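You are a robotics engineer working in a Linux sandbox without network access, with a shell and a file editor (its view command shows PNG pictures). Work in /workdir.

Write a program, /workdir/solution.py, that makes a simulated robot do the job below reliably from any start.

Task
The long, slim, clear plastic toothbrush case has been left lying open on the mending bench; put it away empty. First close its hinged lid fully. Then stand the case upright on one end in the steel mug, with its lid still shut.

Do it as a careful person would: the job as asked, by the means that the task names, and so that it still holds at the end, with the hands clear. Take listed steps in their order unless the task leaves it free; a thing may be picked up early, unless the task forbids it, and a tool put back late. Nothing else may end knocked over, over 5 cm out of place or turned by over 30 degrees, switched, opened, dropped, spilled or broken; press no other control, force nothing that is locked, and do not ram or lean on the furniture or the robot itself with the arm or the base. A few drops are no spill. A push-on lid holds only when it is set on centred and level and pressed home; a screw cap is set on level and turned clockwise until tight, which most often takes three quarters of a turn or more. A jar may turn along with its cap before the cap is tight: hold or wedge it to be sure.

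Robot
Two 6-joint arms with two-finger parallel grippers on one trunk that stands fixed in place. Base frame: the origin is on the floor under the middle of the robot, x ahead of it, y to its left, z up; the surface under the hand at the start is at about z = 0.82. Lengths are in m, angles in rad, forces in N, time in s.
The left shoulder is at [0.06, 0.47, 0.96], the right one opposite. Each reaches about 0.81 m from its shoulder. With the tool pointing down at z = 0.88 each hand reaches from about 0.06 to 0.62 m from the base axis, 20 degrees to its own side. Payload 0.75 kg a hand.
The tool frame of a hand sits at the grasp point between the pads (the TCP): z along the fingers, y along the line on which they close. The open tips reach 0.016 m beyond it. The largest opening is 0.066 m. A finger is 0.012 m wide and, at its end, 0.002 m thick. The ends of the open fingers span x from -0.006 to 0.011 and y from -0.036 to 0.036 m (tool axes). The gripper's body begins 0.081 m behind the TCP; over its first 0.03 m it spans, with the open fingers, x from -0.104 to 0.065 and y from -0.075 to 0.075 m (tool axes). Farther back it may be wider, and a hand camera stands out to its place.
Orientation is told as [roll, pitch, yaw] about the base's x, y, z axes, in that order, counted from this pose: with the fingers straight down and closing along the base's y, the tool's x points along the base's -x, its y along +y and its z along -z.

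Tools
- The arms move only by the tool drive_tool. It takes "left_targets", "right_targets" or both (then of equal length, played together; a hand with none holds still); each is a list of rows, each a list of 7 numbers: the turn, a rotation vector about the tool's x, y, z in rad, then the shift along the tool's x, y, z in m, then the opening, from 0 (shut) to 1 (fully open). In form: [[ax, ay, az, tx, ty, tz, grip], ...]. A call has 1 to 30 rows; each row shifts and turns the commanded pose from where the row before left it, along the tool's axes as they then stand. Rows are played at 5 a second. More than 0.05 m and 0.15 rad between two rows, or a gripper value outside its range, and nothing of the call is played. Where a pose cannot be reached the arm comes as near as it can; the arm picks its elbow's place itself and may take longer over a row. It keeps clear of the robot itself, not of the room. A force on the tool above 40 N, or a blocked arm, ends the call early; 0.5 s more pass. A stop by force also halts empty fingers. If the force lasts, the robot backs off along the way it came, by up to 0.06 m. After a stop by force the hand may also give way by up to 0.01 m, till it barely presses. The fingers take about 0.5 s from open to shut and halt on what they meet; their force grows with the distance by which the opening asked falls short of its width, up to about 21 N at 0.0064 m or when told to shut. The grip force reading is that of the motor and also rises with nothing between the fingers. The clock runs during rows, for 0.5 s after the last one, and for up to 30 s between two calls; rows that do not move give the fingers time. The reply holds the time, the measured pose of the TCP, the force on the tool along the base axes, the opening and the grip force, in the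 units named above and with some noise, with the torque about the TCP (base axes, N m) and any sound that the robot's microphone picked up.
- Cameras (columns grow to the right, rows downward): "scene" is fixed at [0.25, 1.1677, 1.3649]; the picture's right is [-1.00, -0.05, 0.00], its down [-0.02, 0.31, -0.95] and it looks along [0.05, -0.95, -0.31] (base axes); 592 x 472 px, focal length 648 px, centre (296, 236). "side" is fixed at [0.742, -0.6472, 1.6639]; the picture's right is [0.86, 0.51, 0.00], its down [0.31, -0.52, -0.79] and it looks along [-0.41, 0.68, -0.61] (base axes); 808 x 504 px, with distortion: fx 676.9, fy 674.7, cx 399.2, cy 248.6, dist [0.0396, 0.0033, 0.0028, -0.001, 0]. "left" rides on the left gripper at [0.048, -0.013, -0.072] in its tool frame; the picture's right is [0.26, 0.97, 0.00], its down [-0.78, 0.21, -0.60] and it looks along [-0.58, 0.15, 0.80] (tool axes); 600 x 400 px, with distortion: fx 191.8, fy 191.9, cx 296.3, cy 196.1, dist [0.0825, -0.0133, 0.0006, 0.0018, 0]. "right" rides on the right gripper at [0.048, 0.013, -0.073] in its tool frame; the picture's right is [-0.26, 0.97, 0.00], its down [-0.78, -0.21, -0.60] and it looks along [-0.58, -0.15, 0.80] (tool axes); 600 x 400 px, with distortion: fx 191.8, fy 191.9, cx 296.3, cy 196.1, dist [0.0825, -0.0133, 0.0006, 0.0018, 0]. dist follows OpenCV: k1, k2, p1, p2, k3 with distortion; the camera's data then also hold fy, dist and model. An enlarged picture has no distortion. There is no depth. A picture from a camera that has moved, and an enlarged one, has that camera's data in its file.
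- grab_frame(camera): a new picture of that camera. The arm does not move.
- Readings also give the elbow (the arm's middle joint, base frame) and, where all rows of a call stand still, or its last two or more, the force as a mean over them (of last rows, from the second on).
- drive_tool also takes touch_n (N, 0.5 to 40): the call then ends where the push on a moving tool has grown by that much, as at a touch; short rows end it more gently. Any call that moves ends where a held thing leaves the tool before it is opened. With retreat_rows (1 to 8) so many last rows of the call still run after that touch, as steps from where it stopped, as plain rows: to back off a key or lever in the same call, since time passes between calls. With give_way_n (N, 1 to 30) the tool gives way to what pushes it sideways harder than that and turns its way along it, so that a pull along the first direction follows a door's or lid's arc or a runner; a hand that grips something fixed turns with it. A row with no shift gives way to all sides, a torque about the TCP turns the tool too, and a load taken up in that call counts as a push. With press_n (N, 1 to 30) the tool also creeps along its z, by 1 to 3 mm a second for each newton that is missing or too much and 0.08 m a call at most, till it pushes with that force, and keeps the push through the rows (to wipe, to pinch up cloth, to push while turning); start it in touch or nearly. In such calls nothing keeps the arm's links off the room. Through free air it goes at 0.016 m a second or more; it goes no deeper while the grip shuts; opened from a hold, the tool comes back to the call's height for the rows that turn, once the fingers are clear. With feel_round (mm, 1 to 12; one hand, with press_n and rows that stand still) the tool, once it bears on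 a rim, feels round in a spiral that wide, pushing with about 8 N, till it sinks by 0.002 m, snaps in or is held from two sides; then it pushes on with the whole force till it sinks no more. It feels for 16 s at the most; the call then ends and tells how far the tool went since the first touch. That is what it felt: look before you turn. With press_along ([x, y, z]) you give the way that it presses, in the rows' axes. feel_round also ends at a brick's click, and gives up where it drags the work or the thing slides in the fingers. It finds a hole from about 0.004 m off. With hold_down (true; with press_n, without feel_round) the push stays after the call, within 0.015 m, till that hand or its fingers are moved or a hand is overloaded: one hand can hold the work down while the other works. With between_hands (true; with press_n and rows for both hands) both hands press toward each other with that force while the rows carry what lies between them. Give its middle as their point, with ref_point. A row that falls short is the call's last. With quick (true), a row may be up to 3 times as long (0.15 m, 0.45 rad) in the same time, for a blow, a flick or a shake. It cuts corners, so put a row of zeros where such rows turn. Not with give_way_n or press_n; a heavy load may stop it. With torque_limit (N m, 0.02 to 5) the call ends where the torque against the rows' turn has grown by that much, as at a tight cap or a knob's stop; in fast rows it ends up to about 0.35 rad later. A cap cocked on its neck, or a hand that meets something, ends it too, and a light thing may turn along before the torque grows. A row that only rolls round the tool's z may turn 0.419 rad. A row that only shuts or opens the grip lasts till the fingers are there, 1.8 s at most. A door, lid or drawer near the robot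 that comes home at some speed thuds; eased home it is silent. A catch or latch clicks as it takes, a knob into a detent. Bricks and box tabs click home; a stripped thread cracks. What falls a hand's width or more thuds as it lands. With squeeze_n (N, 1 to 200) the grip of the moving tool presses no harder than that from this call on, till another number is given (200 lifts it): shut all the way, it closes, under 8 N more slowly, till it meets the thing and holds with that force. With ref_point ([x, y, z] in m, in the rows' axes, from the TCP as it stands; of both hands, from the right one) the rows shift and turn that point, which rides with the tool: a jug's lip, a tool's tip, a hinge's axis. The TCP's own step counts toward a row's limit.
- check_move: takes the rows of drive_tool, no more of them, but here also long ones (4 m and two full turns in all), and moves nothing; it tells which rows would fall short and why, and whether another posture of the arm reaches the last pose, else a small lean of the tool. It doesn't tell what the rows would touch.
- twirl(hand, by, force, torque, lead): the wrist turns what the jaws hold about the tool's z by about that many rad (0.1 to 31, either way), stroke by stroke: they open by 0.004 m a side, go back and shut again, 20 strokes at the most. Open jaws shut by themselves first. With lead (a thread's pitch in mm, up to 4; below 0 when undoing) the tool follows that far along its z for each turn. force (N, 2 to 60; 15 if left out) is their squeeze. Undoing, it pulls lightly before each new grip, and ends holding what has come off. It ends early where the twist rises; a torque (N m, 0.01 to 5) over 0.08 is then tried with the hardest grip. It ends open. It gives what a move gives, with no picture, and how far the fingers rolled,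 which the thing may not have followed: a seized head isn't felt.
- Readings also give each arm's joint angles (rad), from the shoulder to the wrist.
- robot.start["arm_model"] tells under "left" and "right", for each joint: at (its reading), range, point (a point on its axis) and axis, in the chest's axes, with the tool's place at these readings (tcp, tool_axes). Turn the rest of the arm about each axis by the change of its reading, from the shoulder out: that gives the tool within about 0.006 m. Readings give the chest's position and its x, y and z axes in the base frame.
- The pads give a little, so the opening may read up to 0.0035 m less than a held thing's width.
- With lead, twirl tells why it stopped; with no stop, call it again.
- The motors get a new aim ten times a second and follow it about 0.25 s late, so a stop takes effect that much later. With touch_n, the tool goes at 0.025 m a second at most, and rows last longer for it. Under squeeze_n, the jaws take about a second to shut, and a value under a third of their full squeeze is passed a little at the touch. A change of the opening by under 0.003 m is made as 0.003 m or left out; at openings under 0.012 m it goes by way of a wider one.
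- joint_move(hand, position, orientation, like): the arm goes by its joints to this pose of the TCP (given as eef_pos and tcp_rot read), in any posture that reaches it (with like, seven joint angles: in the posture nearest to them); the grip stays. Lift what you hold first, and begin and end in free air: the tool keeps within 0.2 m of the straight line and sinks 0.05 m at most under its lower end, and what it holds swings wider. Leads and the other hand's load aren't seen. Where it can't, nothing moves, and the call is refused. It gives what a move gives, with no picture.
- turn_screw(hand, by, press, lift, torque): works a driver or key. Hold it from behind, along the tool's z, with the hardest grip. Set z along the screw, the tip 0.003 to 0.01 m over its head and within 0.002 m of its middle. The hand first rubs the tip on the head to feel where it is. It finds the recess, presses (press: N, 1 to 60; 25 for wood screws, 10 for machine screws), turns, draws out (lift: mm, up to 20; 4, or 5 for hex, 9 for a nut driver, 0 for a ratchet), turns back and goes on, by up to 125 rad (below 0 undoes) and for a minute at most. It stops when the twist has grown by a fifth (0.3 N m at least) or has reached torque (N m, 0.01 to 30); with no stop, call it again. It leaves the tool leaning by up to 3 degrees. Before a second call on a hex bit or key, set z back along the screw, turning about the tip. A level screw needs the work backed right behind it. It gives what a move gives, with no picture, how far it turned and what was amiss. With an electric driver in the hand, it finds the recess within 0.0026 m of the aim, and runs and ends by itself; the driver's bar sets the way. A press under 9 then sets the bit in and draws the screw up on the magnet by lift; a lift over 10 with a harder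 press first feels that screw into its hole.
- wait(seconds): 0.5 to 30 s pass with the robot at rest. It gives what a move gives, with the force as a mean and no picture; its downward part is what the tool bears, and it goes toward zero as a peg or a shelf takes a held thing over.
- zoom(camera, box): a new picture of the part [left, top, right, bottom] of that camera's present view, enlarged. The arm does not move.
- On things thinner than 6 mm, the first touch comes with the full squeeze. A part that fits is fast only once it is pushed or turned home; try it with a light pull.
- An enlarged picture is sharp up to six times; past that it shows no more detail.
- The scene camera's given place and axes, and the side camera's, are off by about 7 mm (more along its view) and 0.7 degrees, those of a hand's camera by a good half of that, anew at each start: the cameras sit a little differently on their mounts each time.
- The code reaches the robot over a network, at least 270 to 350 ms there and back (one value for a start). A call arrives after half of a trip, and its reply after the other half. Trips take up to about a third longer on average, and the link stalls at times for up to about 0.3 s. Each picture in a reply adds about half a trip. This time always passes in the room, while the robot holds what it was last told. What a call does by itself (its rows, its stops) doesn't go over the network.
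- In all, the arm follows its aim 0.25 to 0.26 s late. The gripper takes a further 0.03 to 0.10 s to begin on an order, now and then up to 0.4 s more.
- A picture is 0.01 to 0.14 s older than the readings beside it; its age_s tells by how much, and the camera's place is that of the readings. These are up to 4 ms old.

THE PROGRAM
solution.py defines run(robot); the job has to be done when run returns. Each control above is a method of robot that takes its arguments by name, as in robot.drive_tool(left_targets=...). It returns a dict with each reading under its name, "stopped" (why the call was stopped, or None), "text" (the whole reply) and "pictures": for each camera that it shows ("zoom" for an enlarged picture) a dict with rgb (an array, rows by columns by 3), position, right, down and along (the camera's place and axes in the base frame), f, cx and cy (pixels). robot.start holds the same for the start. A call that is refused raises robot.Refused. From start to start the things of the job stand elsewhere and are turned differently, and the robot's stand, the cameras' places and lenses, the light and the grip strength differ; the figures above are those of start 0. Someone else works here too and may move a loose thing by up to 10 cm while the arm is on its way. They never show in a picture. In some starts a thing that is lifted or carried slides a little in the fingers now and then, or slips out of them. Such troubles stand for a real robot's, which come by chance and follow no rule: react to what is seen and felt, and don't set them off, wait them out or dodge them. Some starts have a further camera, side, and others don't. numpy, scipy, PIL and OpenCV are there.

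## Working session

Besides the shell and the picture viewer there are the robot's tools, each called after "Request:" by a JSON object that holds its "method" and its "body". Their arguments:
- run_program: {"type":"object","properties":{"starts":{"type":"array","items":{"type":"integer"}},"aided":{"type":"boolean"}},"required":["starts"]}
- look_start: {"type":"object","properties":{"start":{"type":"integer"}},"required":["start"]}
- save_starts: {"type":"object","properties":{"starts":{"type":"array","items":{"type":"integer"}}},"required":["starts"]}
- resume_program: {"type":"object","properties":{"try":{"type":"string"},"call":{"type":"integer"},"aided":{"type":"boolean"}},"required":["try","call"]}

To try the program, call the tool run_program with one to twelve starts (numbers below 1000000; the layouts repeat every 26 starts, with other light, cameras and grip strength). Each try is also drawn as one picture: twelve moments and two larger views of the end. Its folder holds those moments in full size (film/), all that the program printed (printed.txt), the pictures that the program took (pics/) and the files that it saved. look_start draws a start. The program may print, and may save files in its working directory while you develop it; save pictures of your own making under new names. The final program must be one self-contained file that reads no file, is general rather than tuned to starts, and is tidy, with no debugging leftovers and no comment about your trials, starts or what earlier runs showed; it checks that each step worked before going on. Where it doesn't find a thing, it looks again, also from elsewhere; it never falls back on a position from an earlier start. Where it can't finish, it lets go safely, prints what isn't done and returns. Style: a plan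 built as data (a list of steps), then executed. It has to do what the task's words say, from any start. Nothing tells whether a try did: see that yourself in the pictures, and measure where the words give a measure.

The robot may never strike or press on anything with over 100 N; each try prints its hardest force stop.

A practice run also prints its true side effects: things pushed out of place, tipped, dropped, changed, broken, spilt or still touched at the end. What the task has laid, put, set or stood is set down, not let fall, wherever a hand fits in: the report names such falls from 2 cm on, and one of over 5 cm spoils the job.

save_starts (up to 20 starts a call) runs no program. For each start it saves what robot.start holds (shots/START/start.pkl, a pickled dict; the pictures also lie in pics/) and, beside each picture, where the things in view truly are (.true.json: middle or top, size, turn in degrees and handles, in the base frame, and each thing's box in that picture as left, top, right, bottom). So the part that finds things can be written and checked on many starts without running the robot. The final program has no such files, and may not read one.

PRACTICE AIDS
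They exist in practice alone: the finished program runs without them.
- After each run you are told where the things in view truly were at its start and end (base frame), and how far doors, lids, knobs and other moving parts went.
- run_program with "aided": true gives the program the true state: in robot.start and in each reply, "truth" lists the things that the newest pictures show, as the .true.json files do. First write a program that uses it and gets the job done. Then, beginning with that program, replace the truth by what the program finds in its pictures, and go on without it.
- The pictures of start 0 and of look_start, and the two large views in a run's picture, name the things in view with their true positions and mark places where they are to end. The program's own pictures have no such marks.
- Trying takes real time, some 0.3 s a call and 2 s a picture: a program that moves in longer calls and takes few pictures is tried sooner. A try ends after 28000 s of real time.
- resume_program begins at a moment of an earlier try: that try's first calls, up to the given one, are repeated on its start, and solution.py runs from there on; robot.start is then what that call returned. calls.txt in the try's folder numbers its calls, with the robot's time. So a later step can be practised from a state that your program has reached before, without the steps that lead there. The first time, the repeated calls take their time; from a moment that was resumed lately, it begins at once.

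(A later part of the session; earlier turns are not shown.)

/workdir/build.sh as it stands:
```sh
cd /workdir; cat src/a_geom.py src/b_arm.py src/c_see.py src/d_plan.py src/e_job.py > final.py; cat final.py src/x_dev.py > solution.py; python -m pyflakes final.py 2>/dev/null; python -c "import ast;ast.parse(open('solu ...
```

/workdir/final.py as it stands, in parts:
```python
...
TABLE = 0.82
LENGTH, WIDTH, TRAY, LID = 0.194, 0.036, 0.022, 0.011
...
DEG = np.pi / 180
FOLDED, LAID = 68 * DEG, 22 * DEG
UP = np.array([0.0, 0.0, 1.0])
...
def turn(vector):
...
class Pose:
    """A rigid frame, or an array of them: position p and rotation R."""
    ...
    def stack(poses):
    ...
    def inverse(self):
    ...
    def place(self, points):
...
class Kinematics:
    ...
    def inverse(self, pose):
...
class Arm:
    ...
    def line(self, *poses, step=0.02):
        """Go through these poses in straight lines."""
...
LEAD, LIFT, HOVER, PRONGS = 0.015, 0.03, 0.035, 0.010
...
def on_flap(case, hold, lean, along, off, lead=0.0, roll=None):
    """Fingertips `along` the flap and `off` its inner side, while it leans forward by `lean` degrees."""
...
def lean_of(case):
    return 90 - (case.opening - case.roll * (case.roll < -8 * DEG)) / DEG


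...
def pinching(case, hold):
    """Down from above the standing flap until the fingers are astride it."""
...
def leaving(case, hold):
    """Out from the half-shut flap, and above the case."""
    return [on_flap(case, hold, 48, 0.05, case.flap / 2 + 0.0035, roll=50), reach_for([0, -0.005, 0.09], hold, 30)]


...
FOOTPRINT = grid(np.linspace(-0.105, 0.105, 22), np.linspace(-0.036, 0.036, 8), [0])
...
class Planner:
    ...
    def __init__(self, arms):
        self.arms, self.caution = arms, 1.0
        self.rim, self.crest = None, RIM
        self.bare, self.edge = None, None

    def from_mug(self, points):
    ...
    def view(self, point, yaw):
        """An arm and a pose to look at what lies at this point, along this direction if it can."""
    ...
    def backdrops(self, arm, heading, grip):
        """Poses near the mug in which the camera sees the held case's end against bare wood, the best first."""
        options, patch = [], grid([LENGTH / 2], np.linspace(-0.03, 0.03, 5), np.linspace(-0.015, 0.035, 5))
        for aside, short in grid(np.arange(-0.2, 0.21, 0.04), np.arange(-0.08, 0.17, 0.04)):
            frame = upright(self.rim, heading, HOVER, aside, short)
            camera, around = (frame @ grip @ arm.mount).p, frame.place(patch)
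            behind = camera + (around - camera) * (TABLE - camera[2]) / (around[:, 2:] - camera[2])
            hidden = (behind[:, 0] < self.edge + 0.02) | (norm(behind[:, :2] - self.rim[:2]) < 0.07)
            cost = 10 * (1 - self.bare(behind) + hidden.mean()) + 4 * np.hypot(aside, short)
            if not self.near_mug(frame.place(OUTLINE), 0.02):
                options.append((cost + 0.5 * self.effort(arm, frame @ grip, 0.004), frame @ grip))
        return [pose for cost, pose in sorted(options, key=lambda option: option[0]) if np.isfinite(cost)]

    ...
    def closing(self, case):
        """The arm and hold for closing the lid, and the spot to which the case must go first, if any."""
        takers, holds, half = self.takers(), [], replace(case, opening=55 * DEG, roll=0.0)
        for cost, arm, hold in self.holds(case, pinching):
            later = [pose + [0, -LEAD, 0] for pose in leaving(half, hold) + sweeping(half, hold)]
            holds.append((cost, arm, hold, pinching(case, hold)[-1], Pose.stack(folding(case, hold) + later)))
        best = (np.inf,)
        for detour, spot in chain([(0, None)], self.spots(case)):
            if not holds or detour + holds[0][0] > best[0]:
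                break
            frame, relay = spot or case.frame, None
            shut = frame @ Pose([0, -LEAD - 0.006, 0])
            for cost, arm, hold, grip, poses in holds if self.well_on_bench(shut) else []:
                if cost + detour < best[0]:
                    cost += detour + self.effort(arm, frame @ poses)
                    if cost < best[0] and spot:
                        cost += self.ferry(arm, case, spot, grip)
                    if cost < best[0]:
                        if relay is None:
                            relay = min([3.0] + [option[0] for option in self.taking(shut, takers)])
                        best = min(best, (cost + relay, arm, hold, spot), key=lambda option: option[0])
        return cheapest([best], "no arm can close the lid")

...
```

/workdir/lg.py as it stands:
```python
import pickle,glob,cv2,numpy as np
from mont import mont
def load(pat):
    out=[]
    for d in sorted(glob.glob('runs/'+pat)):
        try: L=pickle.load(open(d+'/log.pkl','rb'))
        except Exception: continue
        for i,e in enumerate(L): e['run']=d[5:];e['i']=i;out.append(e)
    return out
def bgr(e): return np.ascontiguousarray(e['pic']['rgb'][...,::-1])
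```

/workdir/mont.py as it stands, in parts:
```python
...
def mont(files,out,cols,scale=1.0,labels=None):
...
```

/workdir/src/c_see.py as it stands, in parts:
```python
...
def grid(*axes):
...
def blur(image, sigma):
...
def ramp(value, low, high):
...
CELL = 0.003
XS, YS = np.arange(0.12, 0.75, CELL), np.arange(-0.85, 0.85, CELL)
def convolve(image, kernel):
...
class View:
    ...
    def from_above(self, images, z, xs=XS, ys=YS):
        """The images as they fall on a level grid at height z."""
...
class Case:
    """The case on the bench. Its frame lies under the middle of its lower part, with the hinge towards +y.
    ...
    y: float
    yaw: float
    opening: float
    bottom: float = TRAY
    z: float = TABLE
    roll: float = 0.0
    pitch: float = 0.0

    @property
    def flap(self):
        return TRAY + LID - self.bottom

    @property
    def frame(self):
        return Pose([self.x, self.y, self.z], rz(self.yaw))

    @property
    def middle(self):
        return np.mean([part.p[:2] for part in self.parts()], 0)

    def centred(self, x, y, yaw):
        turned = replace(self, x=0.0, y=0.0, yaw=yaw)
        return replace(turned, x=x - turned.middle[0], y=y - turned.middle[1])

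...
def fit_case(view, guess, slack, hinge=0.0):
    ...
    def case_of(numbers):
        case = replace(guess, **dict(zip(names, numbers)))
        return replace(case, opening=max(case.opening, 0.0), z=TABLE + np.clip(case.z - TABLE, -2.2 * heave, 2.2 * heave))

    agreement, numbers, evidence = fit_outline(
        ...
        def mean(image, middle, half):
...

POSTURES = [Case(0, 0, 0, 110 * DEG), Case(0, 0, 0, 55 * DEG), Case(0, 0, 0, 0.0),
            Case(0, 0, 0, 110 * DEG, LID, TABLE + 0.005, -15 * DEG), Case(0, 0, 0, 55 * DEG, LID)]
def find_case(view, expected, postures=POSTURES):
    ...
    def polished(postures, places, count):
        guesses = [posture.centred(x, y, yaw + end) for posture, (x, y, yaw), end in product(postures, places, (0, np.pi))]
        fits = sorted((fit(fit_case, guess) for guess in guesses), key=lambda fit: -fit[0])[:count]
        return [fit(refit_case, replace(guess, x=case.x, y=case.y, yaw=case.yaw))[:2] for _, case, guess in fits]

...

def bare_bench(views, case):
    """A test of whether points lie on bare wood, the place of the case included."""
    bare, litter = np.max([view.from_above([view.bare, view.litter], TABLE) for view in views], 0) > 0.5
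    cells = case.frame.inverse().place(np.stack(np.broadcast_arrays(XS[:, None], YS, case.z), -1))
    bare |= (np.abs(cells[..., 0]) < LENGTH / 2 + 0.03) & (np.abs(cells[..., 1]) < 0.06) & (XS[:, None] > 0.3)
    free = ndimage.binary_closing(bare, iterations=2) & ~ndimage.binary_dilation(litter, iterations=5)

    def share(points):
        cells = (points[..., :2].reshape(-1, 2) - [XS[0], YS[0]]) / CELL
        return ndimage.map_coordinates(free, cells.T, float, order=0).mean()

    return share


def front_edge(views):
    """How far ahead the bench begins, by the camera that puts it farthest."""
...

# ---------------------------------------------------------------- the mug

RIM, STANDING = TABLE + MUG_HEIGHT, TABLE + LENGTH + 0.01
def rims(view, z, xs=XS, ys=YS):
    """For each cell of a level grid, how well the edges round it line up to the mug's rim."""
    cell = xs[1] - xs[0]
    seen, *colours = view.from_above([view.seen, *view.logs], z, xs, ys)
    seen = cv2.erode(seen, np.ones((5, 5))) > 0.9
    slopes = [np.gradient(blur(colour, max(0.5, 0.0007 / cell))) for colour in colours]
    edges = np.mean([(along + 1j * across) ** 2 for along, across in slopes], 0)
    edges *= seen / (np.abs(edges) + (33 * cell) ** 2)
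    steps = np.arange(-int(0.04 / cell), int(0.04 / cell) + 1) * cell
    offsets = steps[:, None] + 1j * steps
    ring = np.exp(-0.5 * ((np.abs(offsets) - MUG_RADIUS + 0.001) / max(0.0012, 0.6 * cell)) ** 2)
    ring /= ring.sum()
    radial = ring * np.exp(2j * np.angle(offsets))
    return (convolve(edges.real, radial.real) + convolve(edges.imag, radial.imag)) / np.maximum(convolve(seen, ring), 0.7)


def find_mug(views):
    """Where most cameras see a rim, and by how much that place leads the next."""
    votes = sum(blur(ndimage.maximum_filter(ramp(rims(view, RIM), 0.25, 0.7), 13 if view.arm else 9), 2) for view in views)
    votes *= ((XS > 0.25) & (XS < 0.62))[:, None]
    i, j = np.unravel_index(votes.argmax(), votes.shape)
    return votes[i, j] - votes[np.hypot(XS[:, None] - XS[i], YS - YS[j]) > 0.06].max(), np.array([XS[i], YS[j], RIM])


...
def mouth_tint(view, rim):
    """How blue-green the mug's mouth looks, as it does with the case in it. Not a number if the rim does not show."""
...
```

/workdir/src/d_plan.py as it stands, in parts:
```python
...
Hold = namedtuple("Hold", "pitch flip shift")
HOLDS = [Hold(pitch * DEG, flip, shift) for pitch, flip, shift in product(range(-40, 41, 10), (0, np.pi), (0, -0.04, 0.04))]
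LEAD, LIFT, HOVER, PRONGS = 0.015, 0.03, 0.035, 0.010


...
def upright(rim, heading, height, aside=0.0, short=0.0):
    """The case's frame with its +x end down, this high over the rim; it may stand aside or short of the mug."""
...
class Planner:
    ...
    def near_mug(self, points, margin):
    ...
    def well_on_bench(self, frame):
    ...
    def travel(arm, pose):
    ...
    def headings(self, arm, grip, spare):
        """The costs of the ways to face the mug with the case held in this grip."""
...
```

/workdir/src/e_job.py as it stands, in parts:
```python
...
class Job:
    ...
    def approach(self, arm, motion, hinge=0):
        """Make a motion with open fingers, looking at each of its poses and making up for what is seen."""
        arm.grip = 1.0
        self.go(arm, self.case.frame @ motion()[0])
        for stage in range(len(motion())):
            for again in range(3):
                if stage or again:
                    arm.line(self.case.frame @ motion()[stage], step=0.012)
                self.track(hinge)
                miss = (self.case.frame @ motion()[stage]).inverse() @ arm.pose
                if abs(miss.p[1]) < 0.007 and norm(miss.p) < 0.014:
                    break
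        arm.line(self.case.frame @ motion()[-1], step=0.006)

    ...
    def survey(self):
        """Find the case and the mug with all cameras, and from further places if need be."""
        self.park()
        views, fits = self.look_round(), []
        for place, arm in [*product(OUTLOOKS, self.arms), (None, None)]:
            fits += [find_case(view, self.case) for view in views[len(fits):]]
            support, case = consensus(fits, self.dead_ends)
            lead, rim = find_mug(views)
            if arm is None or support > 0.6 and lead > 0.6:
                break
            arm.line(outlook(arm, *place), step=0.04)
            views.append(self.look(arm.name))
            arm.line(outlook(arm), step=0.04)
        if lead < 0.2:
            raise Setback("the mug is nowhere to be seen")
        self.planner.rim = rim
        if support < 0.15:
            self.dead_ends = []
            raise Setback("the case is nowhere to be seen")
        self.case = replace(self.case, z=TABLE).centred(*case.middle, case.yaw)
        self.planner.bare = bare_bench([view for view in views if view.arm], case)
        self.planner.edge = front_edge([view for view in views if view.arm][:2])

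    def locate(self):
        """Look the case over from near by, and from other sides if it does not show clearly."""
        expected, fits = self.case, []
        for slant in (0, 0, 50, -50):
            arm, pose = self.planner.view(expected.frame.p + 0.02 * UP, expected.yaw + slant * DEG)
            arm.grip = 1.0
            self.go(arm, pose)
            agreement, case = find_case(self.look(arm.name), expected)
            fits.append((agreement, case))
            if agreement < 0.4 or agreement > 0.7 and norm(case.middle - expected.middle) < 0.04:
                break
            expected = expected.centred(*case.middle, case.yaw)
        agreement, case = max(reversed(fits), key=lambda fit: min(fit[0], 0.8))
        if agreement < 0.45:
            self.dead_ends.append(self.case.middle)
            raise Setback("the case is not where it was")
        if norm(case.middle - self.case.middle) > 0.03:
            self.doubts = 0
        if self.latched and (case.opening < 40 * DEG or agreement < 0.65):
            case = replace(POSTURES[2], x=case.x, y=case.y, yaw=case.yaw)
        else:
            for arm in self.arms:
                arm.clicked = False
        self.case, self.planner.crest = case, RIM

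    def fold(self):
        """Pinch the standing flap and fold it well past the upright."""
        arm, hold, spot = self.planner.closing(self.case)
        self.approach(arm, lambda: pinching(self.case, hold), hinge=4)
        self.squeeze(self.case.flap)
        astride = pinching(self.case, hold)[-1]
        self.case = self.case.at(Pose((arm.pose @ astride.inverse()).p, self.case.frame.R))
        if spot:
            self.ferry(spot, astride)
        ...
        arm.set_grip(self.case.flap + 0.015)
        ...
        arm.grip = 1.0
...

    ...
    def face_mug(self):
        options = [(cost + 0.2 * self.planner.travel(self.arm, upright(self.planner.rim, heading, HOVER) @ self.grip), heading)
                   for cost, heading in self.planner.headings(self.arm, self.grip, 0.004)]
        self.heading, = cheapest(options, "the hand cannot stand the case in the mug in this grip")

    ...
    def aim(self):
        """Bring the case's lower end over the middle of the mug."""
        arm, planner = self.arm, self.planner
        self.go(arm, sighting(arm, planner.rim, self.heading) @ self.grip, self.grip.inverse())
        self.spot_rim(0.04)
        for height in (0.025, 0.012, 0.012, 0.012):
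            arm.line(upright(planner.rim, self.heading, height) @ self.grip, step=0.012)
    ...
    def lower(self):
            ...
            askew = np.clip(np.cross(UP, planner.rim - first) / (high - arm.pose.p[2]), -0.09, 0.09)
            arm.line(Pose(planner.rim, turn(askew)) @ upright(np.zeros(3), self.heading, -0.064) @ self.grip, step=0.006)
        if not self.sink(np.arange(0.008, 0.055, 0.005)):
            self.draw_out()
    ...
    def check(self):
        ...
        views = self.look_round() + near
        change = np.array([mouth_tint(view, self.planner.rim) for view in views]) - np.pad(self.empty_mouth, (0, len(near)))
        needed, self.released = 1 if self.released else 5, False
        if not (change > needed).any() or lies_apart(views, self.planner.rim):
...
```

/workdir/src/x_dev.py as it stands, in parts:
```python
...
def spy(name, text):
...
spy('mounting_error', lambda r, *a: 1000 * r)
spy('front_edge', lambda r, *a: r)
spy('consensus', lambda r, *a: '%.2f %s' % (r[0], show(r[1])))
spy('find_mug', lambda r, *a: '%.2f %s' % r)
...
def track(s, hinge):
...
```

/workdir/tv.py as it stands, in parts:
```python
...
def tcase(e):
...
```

```bash
cd /workdir; mkdir -p old/v16; cp src/* old/v16/; python - <<'E'
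import re
def sub(f,a,b,n=1):
    s=open(f).read(); assert s.count(a)>=1,(f,a); 
    if n==1: assert s.count(a)==1,(f,a,s.count(a))
    open(f,'w').write(s.replace(a,b))
sub('src/a_geom.py','FOLDED, LAID = 68 * DEG, 22 * DEG','WIDE, FOLDED, LAID = 110 * DEG, 68 * DEG, 22 * DEG')
sub('src/c_see.py','Case(0, 0, 0, 110 * DEG','Case(0, 0, 0, WIDE',2)
s=open('src/c_see.py').read()
i=s.index('def bare_bench'); j=s.index('# ---------------------------------------------------------------- the mug')
s=s[:i]+'''class Bench:
    """What the hand cameras show of the bench: where it begins, where it is bare and where coloured things lie."""

    def __init__(self, views, case):
        maps = np.array([view.from_above([view.bare, view.litter], TABLE) for view in views])
        wood, litter = maps.max(0) > 0.5
        cells = case.frame.inverse().place(np.stack(np.broadcast_arrays(XS[:, None], YS, case.z), -1))
        wood |= (np.abs(cells[..., 0]) < LENGTH / 2 + 0.03) & (np.abs(cells[..., 1]) < 0.06) & (XS[:, None] > 0.3)
        self.litter = ndimage.binary_dilation(litter, iterations=5)
        self.free = ndimage.binary_closing(wood, iterations=2) & ~self.litter
        fronts = [ndimage.uniform_filter(bare, 9)[:, np.abs(YS) < 0.3] > 0.45 for bare in maps[:2, 0]]
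        self.edge = np.clip(max(np.percentile(XS[front.argmax(0)], 40) for front in fronts), 0.29, 0.35)

    @staticmethod
    def share(image, points):
        cells = (points[..., :2].reshape(-1, 2) - [XS[0], YS[0]]) / CELL
        return ndimage.map_coordinates(image, cells.T, float, order=0).mean()

    def bare(self, points):
        return self.share(self.free, points)

    def littered(self, points):
        return self.share(self.litter, points)


'''+s[j:]
open('src/c_see.py','w').write(s)
sub('src/d_plan.py','''        self.rim, self.crest = None, RIM
        self.bare, self.edge = None, None
''','''        self.bench, self.rim, self.crest = None, None, RIM
''')
sub('src/d_plan.py','self.edge','self.bench.edge',2)
sub('src/d_plan.py','self.bare(','self.bench.bare(',2)
sub('src/d_plan.py','''            shut = frame @ Pose([0, -LEAD - 0.006, 0])
''','''            shut = frame @ Pose([0, -LEAD - 0.006, 0])
            detour += 3.0 * (self.bench.littered(shut.place(FOOTPRINT)) > 0.03)
''')
sub('src/d_plan.py','on_flap(case, hold, 48, 0.05, case.flap','on_flap(case, hold, 48, 0.055, case.flap')
sub('src/d_plan.py','90 - (case.opening - case.roll * (case.roll < -8 * DEG)) / DEG','90 - (case.opening - case.tipping) / DEG')
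sub('src/c_see.py','''    @property
    def frame(self):
        return Pose([self.x''','''    @property
    def tipping(self):
        """The roll, if it is more than an error of the camera's reading."""
        return self.roll * (self.roll < -8 * DEG)

    @property
    def frame(self):
        return Pose([self.x''')
sub('src/e_job.py','''        self.planner.bare = bare_bench([view for view in views if view.arm], case)
        self.planner.edge = front_edge([view for view in views if view.arm][:2])
''','''        self.planner.bench = Bench([view for view in views if view.arm], case)
''')
sub('src/e_job.py','''        """Make a motion with open fingers, looking at each of its poses and making up for what is seen."""
        arm.grip = 1.0
''','''        """Make a motion with open fingers, looking at each of its poses and making up for what is seen.

        From close by, the lid's angle and the case's distance are hard to tell apart,
        so each look starts from the angle that was seen from afar.
        """
        arm.grip, posture = 1.0, {"opening": min(self.case.opening, WIDE), "roll": self.case.tipping}
''')
sub('src/e_job.py','''                self.track(hinge)
                miss''','''                self.case = replace(self.case, **posture)
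                self.track(hinge)
                miss''')
sub('src/e_job.py','lambda: pinching(self.case, hold), hinge=4','lambda: pinching(self.case, hold), hinge=2')
sub('src/e_job.py','self.case, self.planner.crest = case, RIM','self.case, self.planner.crest = replace(case, opening=min(case.opening, WIDE)), RIM')
sub('src/e_job.py','{"opening": min(self.case.opening, WIDE), "roll"','{"opening": self.case.opening, "roll"')
sub('src/x_dev.py',"spy('front_edge', lambda r, *a: r)\n","")
E
cat build.sh; sh build.sh; cat t11.py; cat tplan.py; awk 'length>120{print FILENAME": "FNR": "length}' src/[a-e]*.py; python -m pyflakes final.py 2>&1 | head
```

```text
cd /workdir; cat src/a_geom.py src/b_arm.py src/c_see.py src/d_plan.py src/e_job.py > final.py; cat final.py src/x_dev.py > solution.py; python -m pyflakes final.py 2>/dev/null; python -c "import ast;ast.parse(open('solution.py').read())"
from tv import *
ims=[];lab=[]
runs={}
for e in load(sys.argv[1]):
    if e['tag']=='survey' and e['i']<4 and e['cam'] in('left','right'): runs.setdefault(e['run'],[]).append(e)
for r,es in runs.items():
    vs=[view(e) for e in es]; share=bare_bench(vs,tcase(es[0]))
    free=share.__closure__[0].cell_contents
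    tops=[np.dstack(v.from_above([v.im[...,k].astype(np.float32)*v.seen for k in range(3)],TABLE)) for v in vs]
    w=[t.sum(2,keepdims=True)>0 for t in tops]
    top=(sum(tops)/np.maximum(sum(w),1)).astype(np.uint8)
    cs,_=cv2.findContours(free.astype(np.uint8),cv2.RETR_LIST,cv2.CHAIN_APPROX_NONE); top=np.ascontiguousarray(top); cv2.drawContours(top,cs,-1,(0,255,0),1)
    for x in(0.3,0.4,0.5,0.6): top[int((x-XS[0])/CELL),::6]=255
    ims.append(np.ascontiguousarray(top[::-1,::-1][:,20:-20])); lab.append(r)
mont(ims,'v/a.png',3,1,lab)
import json,glob,pickle,time,sys
exec(open('final.py').read())
np.set_printoptions(precision=3,suppress=True)
def truth(s):
    T={}
    for f in glob.glob(f'shots/{s}/pics/*.true.json'):
        for t in json.load(open(f))['things']: T[t['name']]=t
    return T
class Rb: pass
seed=int(sys.argv[1]); rng=np.random.default_rng(seed)
H=lambda a,h:'%s p%d f%d s%.2f '%(a.name[0],round(h.pitch/DEG),h.flip>0,h.shift)
for s in range(26):
    T=truth(s);r=Rb();r.start=pickle.load(open(f'shots/{s}/start.pkl','rb'))
    arms=[Arm(r,h) for h in('left','right')];P=Planner(arms)
    c,m=T['toothbrush travel case'],T['steel mug']
    P.rim=rim0=np.r_[np.array(m['centre'][:2])+0.023*rz(m['yaw']*DEG)[:2,0],RIM]
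    b=T.get('toothbrush',{'centre':[.42,-.3]})['centre']; P.edge=0.33 if seed%2 else 0.31
    P.bare=lambda X:((X[:,0]>0.29)&(X[:,0]<0.55)&~((abs(X[:,0]-b[0])<0.035)&(abs(X[:,1]-b[1])<0.11))).mean()
    case0=c0=Case(*c['centre'][:2],c['yaw']*DEG,110*DEG)
    while seed>1:
        d=rng.uniform(0,6.28); k=rng.uniform(0.03,0.1)*np.array([np.cos(d),np.sin(d),0])
        if rng.random()<0.7: case0=replace(c0,x=c0.x+k[0],y=c0.y+k[1],yaw=c0.yaw+rng.uniform(-.2,.2)); P.rim=rim0
        else: case0=c0; P.rim=rim0+k
        X=case0.frame.place(OUTLINE*[1,1.5,1])
        if X[:,0].min()>0.29 and X[:,0].max()<0.57 and norm(X[:,:2]-P.rim[:2]).min()>0.055 and 0.335<P.rim[0]<0.54: break
    t=time.time()
    for it in range(6):
      case=case0; o='%d case %.2f %.2f %d mug %s '%(s,case.x,case.y,case.yaw/DEG,P.rim[:2])
      for a in arms: a.goal=a.kin.inverse(outlook(a))
      try:
        va,vp=P.view(case.frame.p+[0,0,0.02],case.yaw); P.route(va,vp); va.goal=va.kin.inverse(vp)
        arm,hold,spot=P.closing(case); P.route(arm,case.frame@pinching(case,hold)[0])
        o+='close '+H(arm,hold)
        if spot: 
            case=case.at(spot);o+='-> %.2f %.2f %d '%(case.x,case.y,case.yaw/DEG)
        case=replace(case.shifted(0,-LEAD),opening=55*DEG); arm.goal=arm.kin.inverse(case.frame@leaving(case,hold)[1])
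        cheapest(P.holds(case,sweeping,.004),'sweep')
        case=replace(case.shifted(0,-0.006),opening=8*DEG)
        o+='press '+H(*cheapest(P.holds(case,lambda c,h:pressing(c,h,.026),.004),'press'))
        tk=P.takers()
        try: arm,hold,end=cheapest(P.taking(case.frame,tk),'')
        except Setback:
            arm,hold,spot=P.relaying(case,tk);case=case.at(spot);o+='RELAY %s-> %.2f %.2f %d '%(arm.name[0],case.x,case.y,case.yaw/DEG)
            arm,hold,end=cheapest(P.taking(case.frame,tk),'')
        g=gripping(case,hold)[-1];cost,hd=min(P.headings(arm,g,.004))
        o+='| take '+H(arm,hold)+'%.2f '%cost
        arm.goal=arm.kin.inverse(case.frame@Pose(R=rz(end))@g+0.04*UP)
        B=P.backdrops(arm,hd,g)
        path=P.route(arm,B[0],g.inverse());p=(arm.kin.forward(path)@g.inverse()).p
        o+='B%d %s'%(len(B),p[-1][:2]); break
      except Setback as e: o+='FAIL '+str(e); P.caution*=0.6; why=str(e)
    if it or seed<2 and len(sys.argv)>2 or time.time()-t>15: print(o,'caution %.2f'%P.caution,why if it else '','%.1fs'%(time.time()-t))
src/c_see.py: 251: 122
src/c_see.py: 314: 123
src/c_see.py: 396: 122
src/c_see.py: 401: 123
src/d_plan.py: 6: 124
src/d_plan.py: 237: 130
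src/e_job.py: 290: 127
src/e_job.py: 345: 121
src/e_job.py: 363: 124
python3.13: No module named pyflakes
```

```bash
cd /workdir; cat > t15.py <<'E'
from tv import *
ims=[];lab=[]
for d in sorted(glob.glob('runs/01[456]*')):
    L=load(d[5:]); es=[e for e in L if e['tag']=='survey' and e['i']<6 and e['cam'] in('left','right')][:2]
    if not es: continue
    vs=[view(e) for e in es]; c=tcase(es[0]); b=Bench(vs,c)
    FOOT=grid(np.linspace(-0.105, 0.105, 22), np.linspace(-0.036, 0.036, 8), [0])
    print(d[5:], '%.3f'%b.edge, ['%.2f'%b.littered((c.frame@Pose([0,y,0])).place(FOOT)) for y in (0,-0.021,-0.06,-0.1)], '%.2f'%b.bare(c.frame.place(FOOT)))
E
python t15.py
sed -i 's/; P.edge=0.33 if seed%2 else 0.31/; P.bench=Rb(); P.bench.edge=0.33 if seed%2 else 0.31; P.bench.littered=lambda X:((abs(X[:,0]-b[0])<0.025)\&(abs(X[:,1]-b[1])<0.11)).mean()/; s/P.bare=lambda/P.bench.bare=lambda/' tplan.py; python tplan.py 0; python tplan.py 3
```

```text
014_start1 0.315 ['0.00', '0.00', '0.00', '0.01'] 1.00
014_start14 0.306 ['0.00', '0.00', '0.01', '0.09'] 1.00
014_start15 0.312 ['0.00', '0.00', '0.00', '0.00'] 0.97
014_start16 0.345 ['0.00', '0.00', '0.00', '0.00'] 1.00
014_start3 0.315 ['0.00', '0.00', '0.00', '0.00'] 1.00
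014_start4 0.291 ['0.01', '0.07', '0.15', '0.16'] 0.99
015_start17 0.290 ['0.00', '0.00', '0.12', '0.36'] 1.00
015_start18 0.297 ['0.00', '0.00', '0.00', '0.00'] 1.00
015_start19 0.333 ['0.00', '0.00', '0.00', '0.00'] 1.00
015_start20 0.348 ['0.00', '0.00', '0.00', '0.00'] 1.00
015_start21 0.312 ['0.00', '0.00', '0.00', '0.00'] 0.91
015_start22 0.300 ['0.00', '0.00', '0.00', '0.00'] 0.99
015_start23 0.303 ['0.00', '0.00', '0.00', '0.00'] 1.00
015_start24 0.303 ['0.00', '0.04', '0.07', '0.05'] 1.00
015_start25 0.312 ['0.00', '0.00', '0.00', '0.00'] 0.95
016_start26 0.290 ['0.00', '0.00', '0.00', '0.00'] 1.00
016_start28 0.297 ['0.00', '0.00', '0.00', '0.00'] 1.00
016_start31 0.300 ['0.00', '0.00', '0.00', '0.06'] 1.00
016_start32 0.321 ['0.06', '0.09', '0.07', '0.02'] 0.94
016_start33 0.291 ['0.00', '0.00', '0.00', '0.00'] 1.00
016_start34 0.318 ['0.00', '0.00', '0.00', '0.00'] 1.00
016_start35 0.312 ['0.02', '0.02', '0.01', '0.07'] 0.98
016_start36 0.300 ['0.00', '0.02', '0.14', '0.30'] 1.00
016_start37 0.300 ['0.00', '0.00', '0.00', '0.17'] 1.00
016_start39 0.303 ['0.00', '0.00', '0.00', '0.00'] 1.00
6 case 0.46 0.01 -8 mug [0.456 0.136] close l p-40 f0 s-0.04 -> 0.42 0.01 -23 press r p0 f0 s0.00 | take l p-30 f0 s-0.03 0.07 B65 [0.445 0.296] caution 0.22 no arm can close the lid 0.6s
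```

```bash
cd /workdir; cat > t11.py <<'E'
from tv import *
ims=[];lab=[]
FOOT=grid(np.linspace(-0.105, 0.105, 22), np.linspace(-0.036, 0.036, 8), [0])
for r in sys.argv[1].split(','):
    es=[e for e in load(r) if e['tag']=='survey' and e['i']<6 and e['cam'] in('left','right')][:2]
    vs=[view(e) for e in es]; c=tcase(es[0]); b=Bench(vs,c)
    tops=[np.dstack(v.from_above([v.im[...,k].astype(np.float32)*v.seen for k in range(3)],TABLE)) for v in vs]
    w=[t.sum(2,keepdims=True)>0 for t in tops]
    top=np.ascontiguousarray((sum(tops)/np.maximum(sum(w),1)).astype(np.uint8))
    for m,col in((b.free,(0,255,0)),(b.litter,(0,0,255))):
        cs,_=cv2.findContours(m.astype(np.uint8),cv2.RETR_LIST,cv2.CHAIN_APPROX_NONE); cv2.drawContours(top,cs,-1,col,1)
    for p in (c.frame@Pose([0,-0.021,0])).place(FOOT[::3]): top[int((p[0]-XS[0])/CELL),int((p[1]-YS[0])/CELL)]=255
    ims.append(np.ascontiguousarray(top[::-1,::-1][:,100:-100])); lab.append(r)
mont(ims,'v/a.png',2,2,lab)
E
python t11.py 014_start4,015_start24,016_start32,016_start35,016_start36,015_start17
```

```text
(no output)
```

View /workdir/v/a.png

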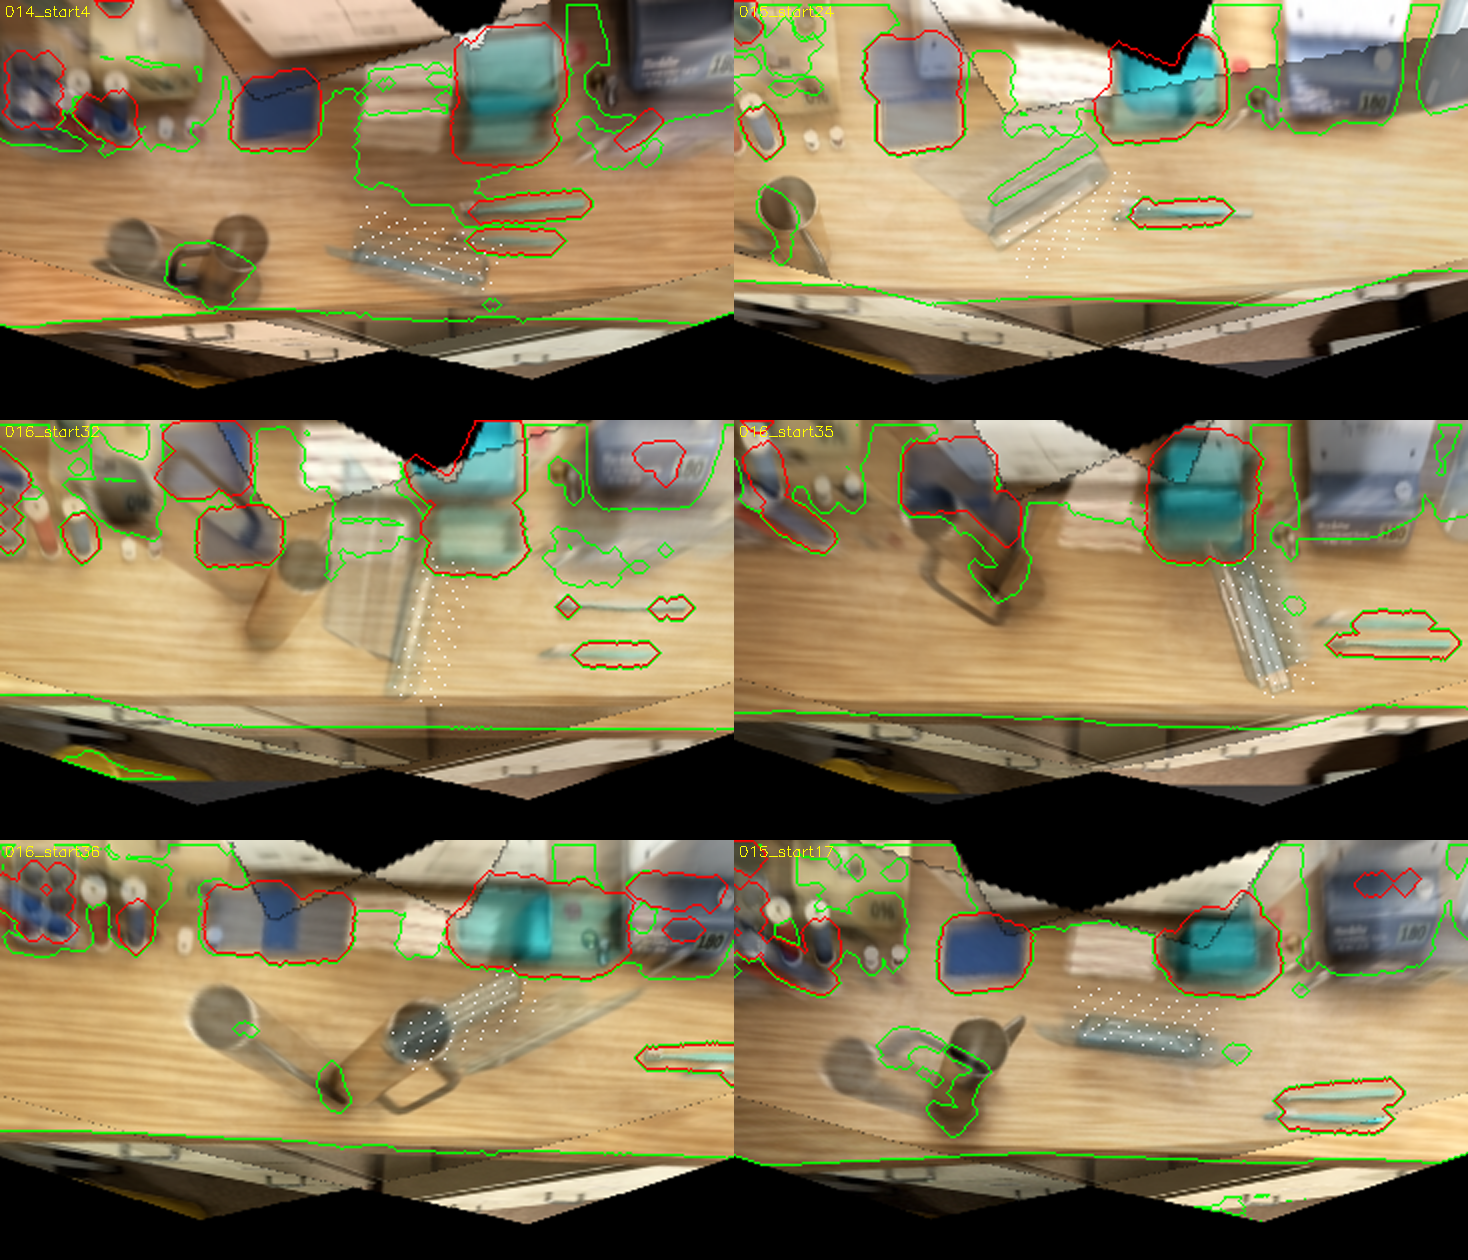

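```bash
cd /workdir; python - <<'E'
def sub(f,a,b,n=1):
    s=open(f).read(); assert s.count(a)>=1,(f,a); 
    if n==1: assert s.count(a)==1,(f,a,s.count(a))
    open(f,'w').write(s.replace(a,b))
sub('src/d_plan.py','''            detour += 3.0 * (self.bench.littered(shut.place(FOOTPRINT)) > 0.03)
''','')
s=open('src/c_see.py').read()
i=s.index('class Bench'); j=s.index('# ---------------------------------------------------------------- the mug')
s=s[:i]+'''class Bench:
    """What the hand cameras show of the bench: how far ahead it begins and where it is bare."""

    def __init__(self, views, case):
        maps = np.array([view.from_above([view.bare, view.litter], TABLE) for view in views])
        wood, litter = maps.max(0) > 0.5
        cells = case.frame.inverse().place(np.stack(np.broadcast_arrays(XS[:, None], YS, case.z), -1))
        wood |= (np.abs(cells[..., 0]) < LENGTH / 2 + 0.03) & (np.abs(cells[..., 1]) < 0.06) & (XS[:, None] > 0.3)
        self.free = ndimage.binary_closing(wood, iterations=2) & ~ndimage.binary_dilation(litter, iterations=5)
        fronts = [ndimage.uniform_filter(bare, 9)[:, np.abs(YS) < 0.3] > 0.45 for bare in maps[:2, 0]]
        self.edge = np.clip(max(np.percentile(XS[front.argmax(0)], 40) for front in fronts), 0.29, 0.35)

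    def bare(self, points):
        """The share of these points that lie on bare wood or in the case's own place."""
        cells = (points[..., :2].reshape(-1, 2) - [XS[0], YS[0]]) / CELL
        return ndimage.map_coordinates(self.free, cells.T, float, order=0).mean()


'''+s[j:]
open('src/c_see.py','w').write(s)
# line lengths
sub('src/c_see.py','''        return replace(case, opening=max(case.opening, 0.0), z=TABLE + np.clip(case.z - TABLE, -2.2 * heave, 2.2 * heave))
''','''        z = np.clip(case.z, TABLE - 2.2 * heave, TABLE + 2.2 * heave)
        return replace(case, opening=max(case.opening, 0.0), z=z)
''')
sub('src/c_see.py','''        guesses = [posture.centred(x, y, yaw + end) for posture, (x, y, yaw), end in product(postures, places, (0, np.pi))]
''','''        guesses = [posture.centred(x, y, yaw + end)
                   for posture, (x, y, yaw), end in product(postures, places, (0, np.pi))]
''')
sub('src/c_see.py','''    return (convolve(edges.real, radial.real) + convolve(edges.imag, radial.imag)) / np.maximum(convolve(seen, ring), 0.7)
''','''    aligned = convolve(edges.real, radial.real) + convolve(edges.imag, radial.imag)
    return aligned / np.maximum(convolve(seen, ring), 0.7)
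''')
sub('src/c_see.py','''    votes = sum(blur(ndimage.maximum_filter(ramp(rims(view, RIM), 0.25, 0.7), 13 if view.arm else 9), 2) for view in views)
''','''    votes = sum(blur(ndimage.maximum_filter(ramp(rims(view, RIM), 0.25, 0.7), 13 if view.arm else 9), 2)
                for view in views)
''')
sub('src/d_plan.py','''HOLDS = [Hold(pitch * DEG, flip, shift) for pitch, flip, shift in product(range(-40, 41, 10), (0, np.pi), (0, -0.04, 0.04))]
''','''HOLDS = [Hold(pitch * DEG, flip, shift)
         for pitch, flip, shift in product(range(-40, 41, 10), (0, np.pi), (0, -0.04, 0.04))]
''')
sub('src/d_plan.py','''            if self.well_on_bench(frame) and not self.near_mug(room, 0.02) and self.bench.bare(room) > 0.885 + 0.1 * self.caution:
''','''            if (self.well_on_bench(frame) and not self.near_mug(room, 0.02)
                    and self.bench.bare(room) > 0.885 + 0.1 * self.caution):
''')
sub('src/e_job.py','''        options = [(cost + 0.2 * self.planner.travel(self.arm, upright(self.planner.rim, heading, HOVER) @ self.grip), heading)
                   for cost, heading in self.planner.headings(self.arm, self.grip, 0.004)]
''','''        arm, planner = self.arm, self.planner
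        options = [(cost + 0.2 * planner.travel(arm, upright(planner.rim, heading, HOVER) @ self.grip), heading)
                   for cost, heading in planner.headings(arm, self.grip, 0.004)]
''')
sub('src/e_job.py','''            arm.line(Pose(planner.rim, turn(askew)) @ upright(np.zeros(3), self.heading, -0.064) @ self.grip, step=0.006)
''','''            plumb = Pose(planner.rim, turn(askew)) @ upright(np.zeros(3), self.heading, -0.064)
            arm.line(plumb @ self.grip, step=0.006)
''')
sub('src/e_job.py','''        change = np.array([mouth_tint(view, self.planner.rim) for view in views]) - np.pad(self.empty_mouth, (0, len(near)))
''','''        tints = np.array([mouth_tint(view, self.planner.rim) for view in views])
        change = tints - np.pad(self.empty_mouth, (0, len(near)))
''')
E
sh build.sh; awk 'length>120{print FILENAME": "FNR": "length}' src/[a-e]*.py; python tplan.py 0; python t15.py 2>&1 | tail -1
```

```text
AttributeError: 'Bench' object has no attribute 'littered'
```

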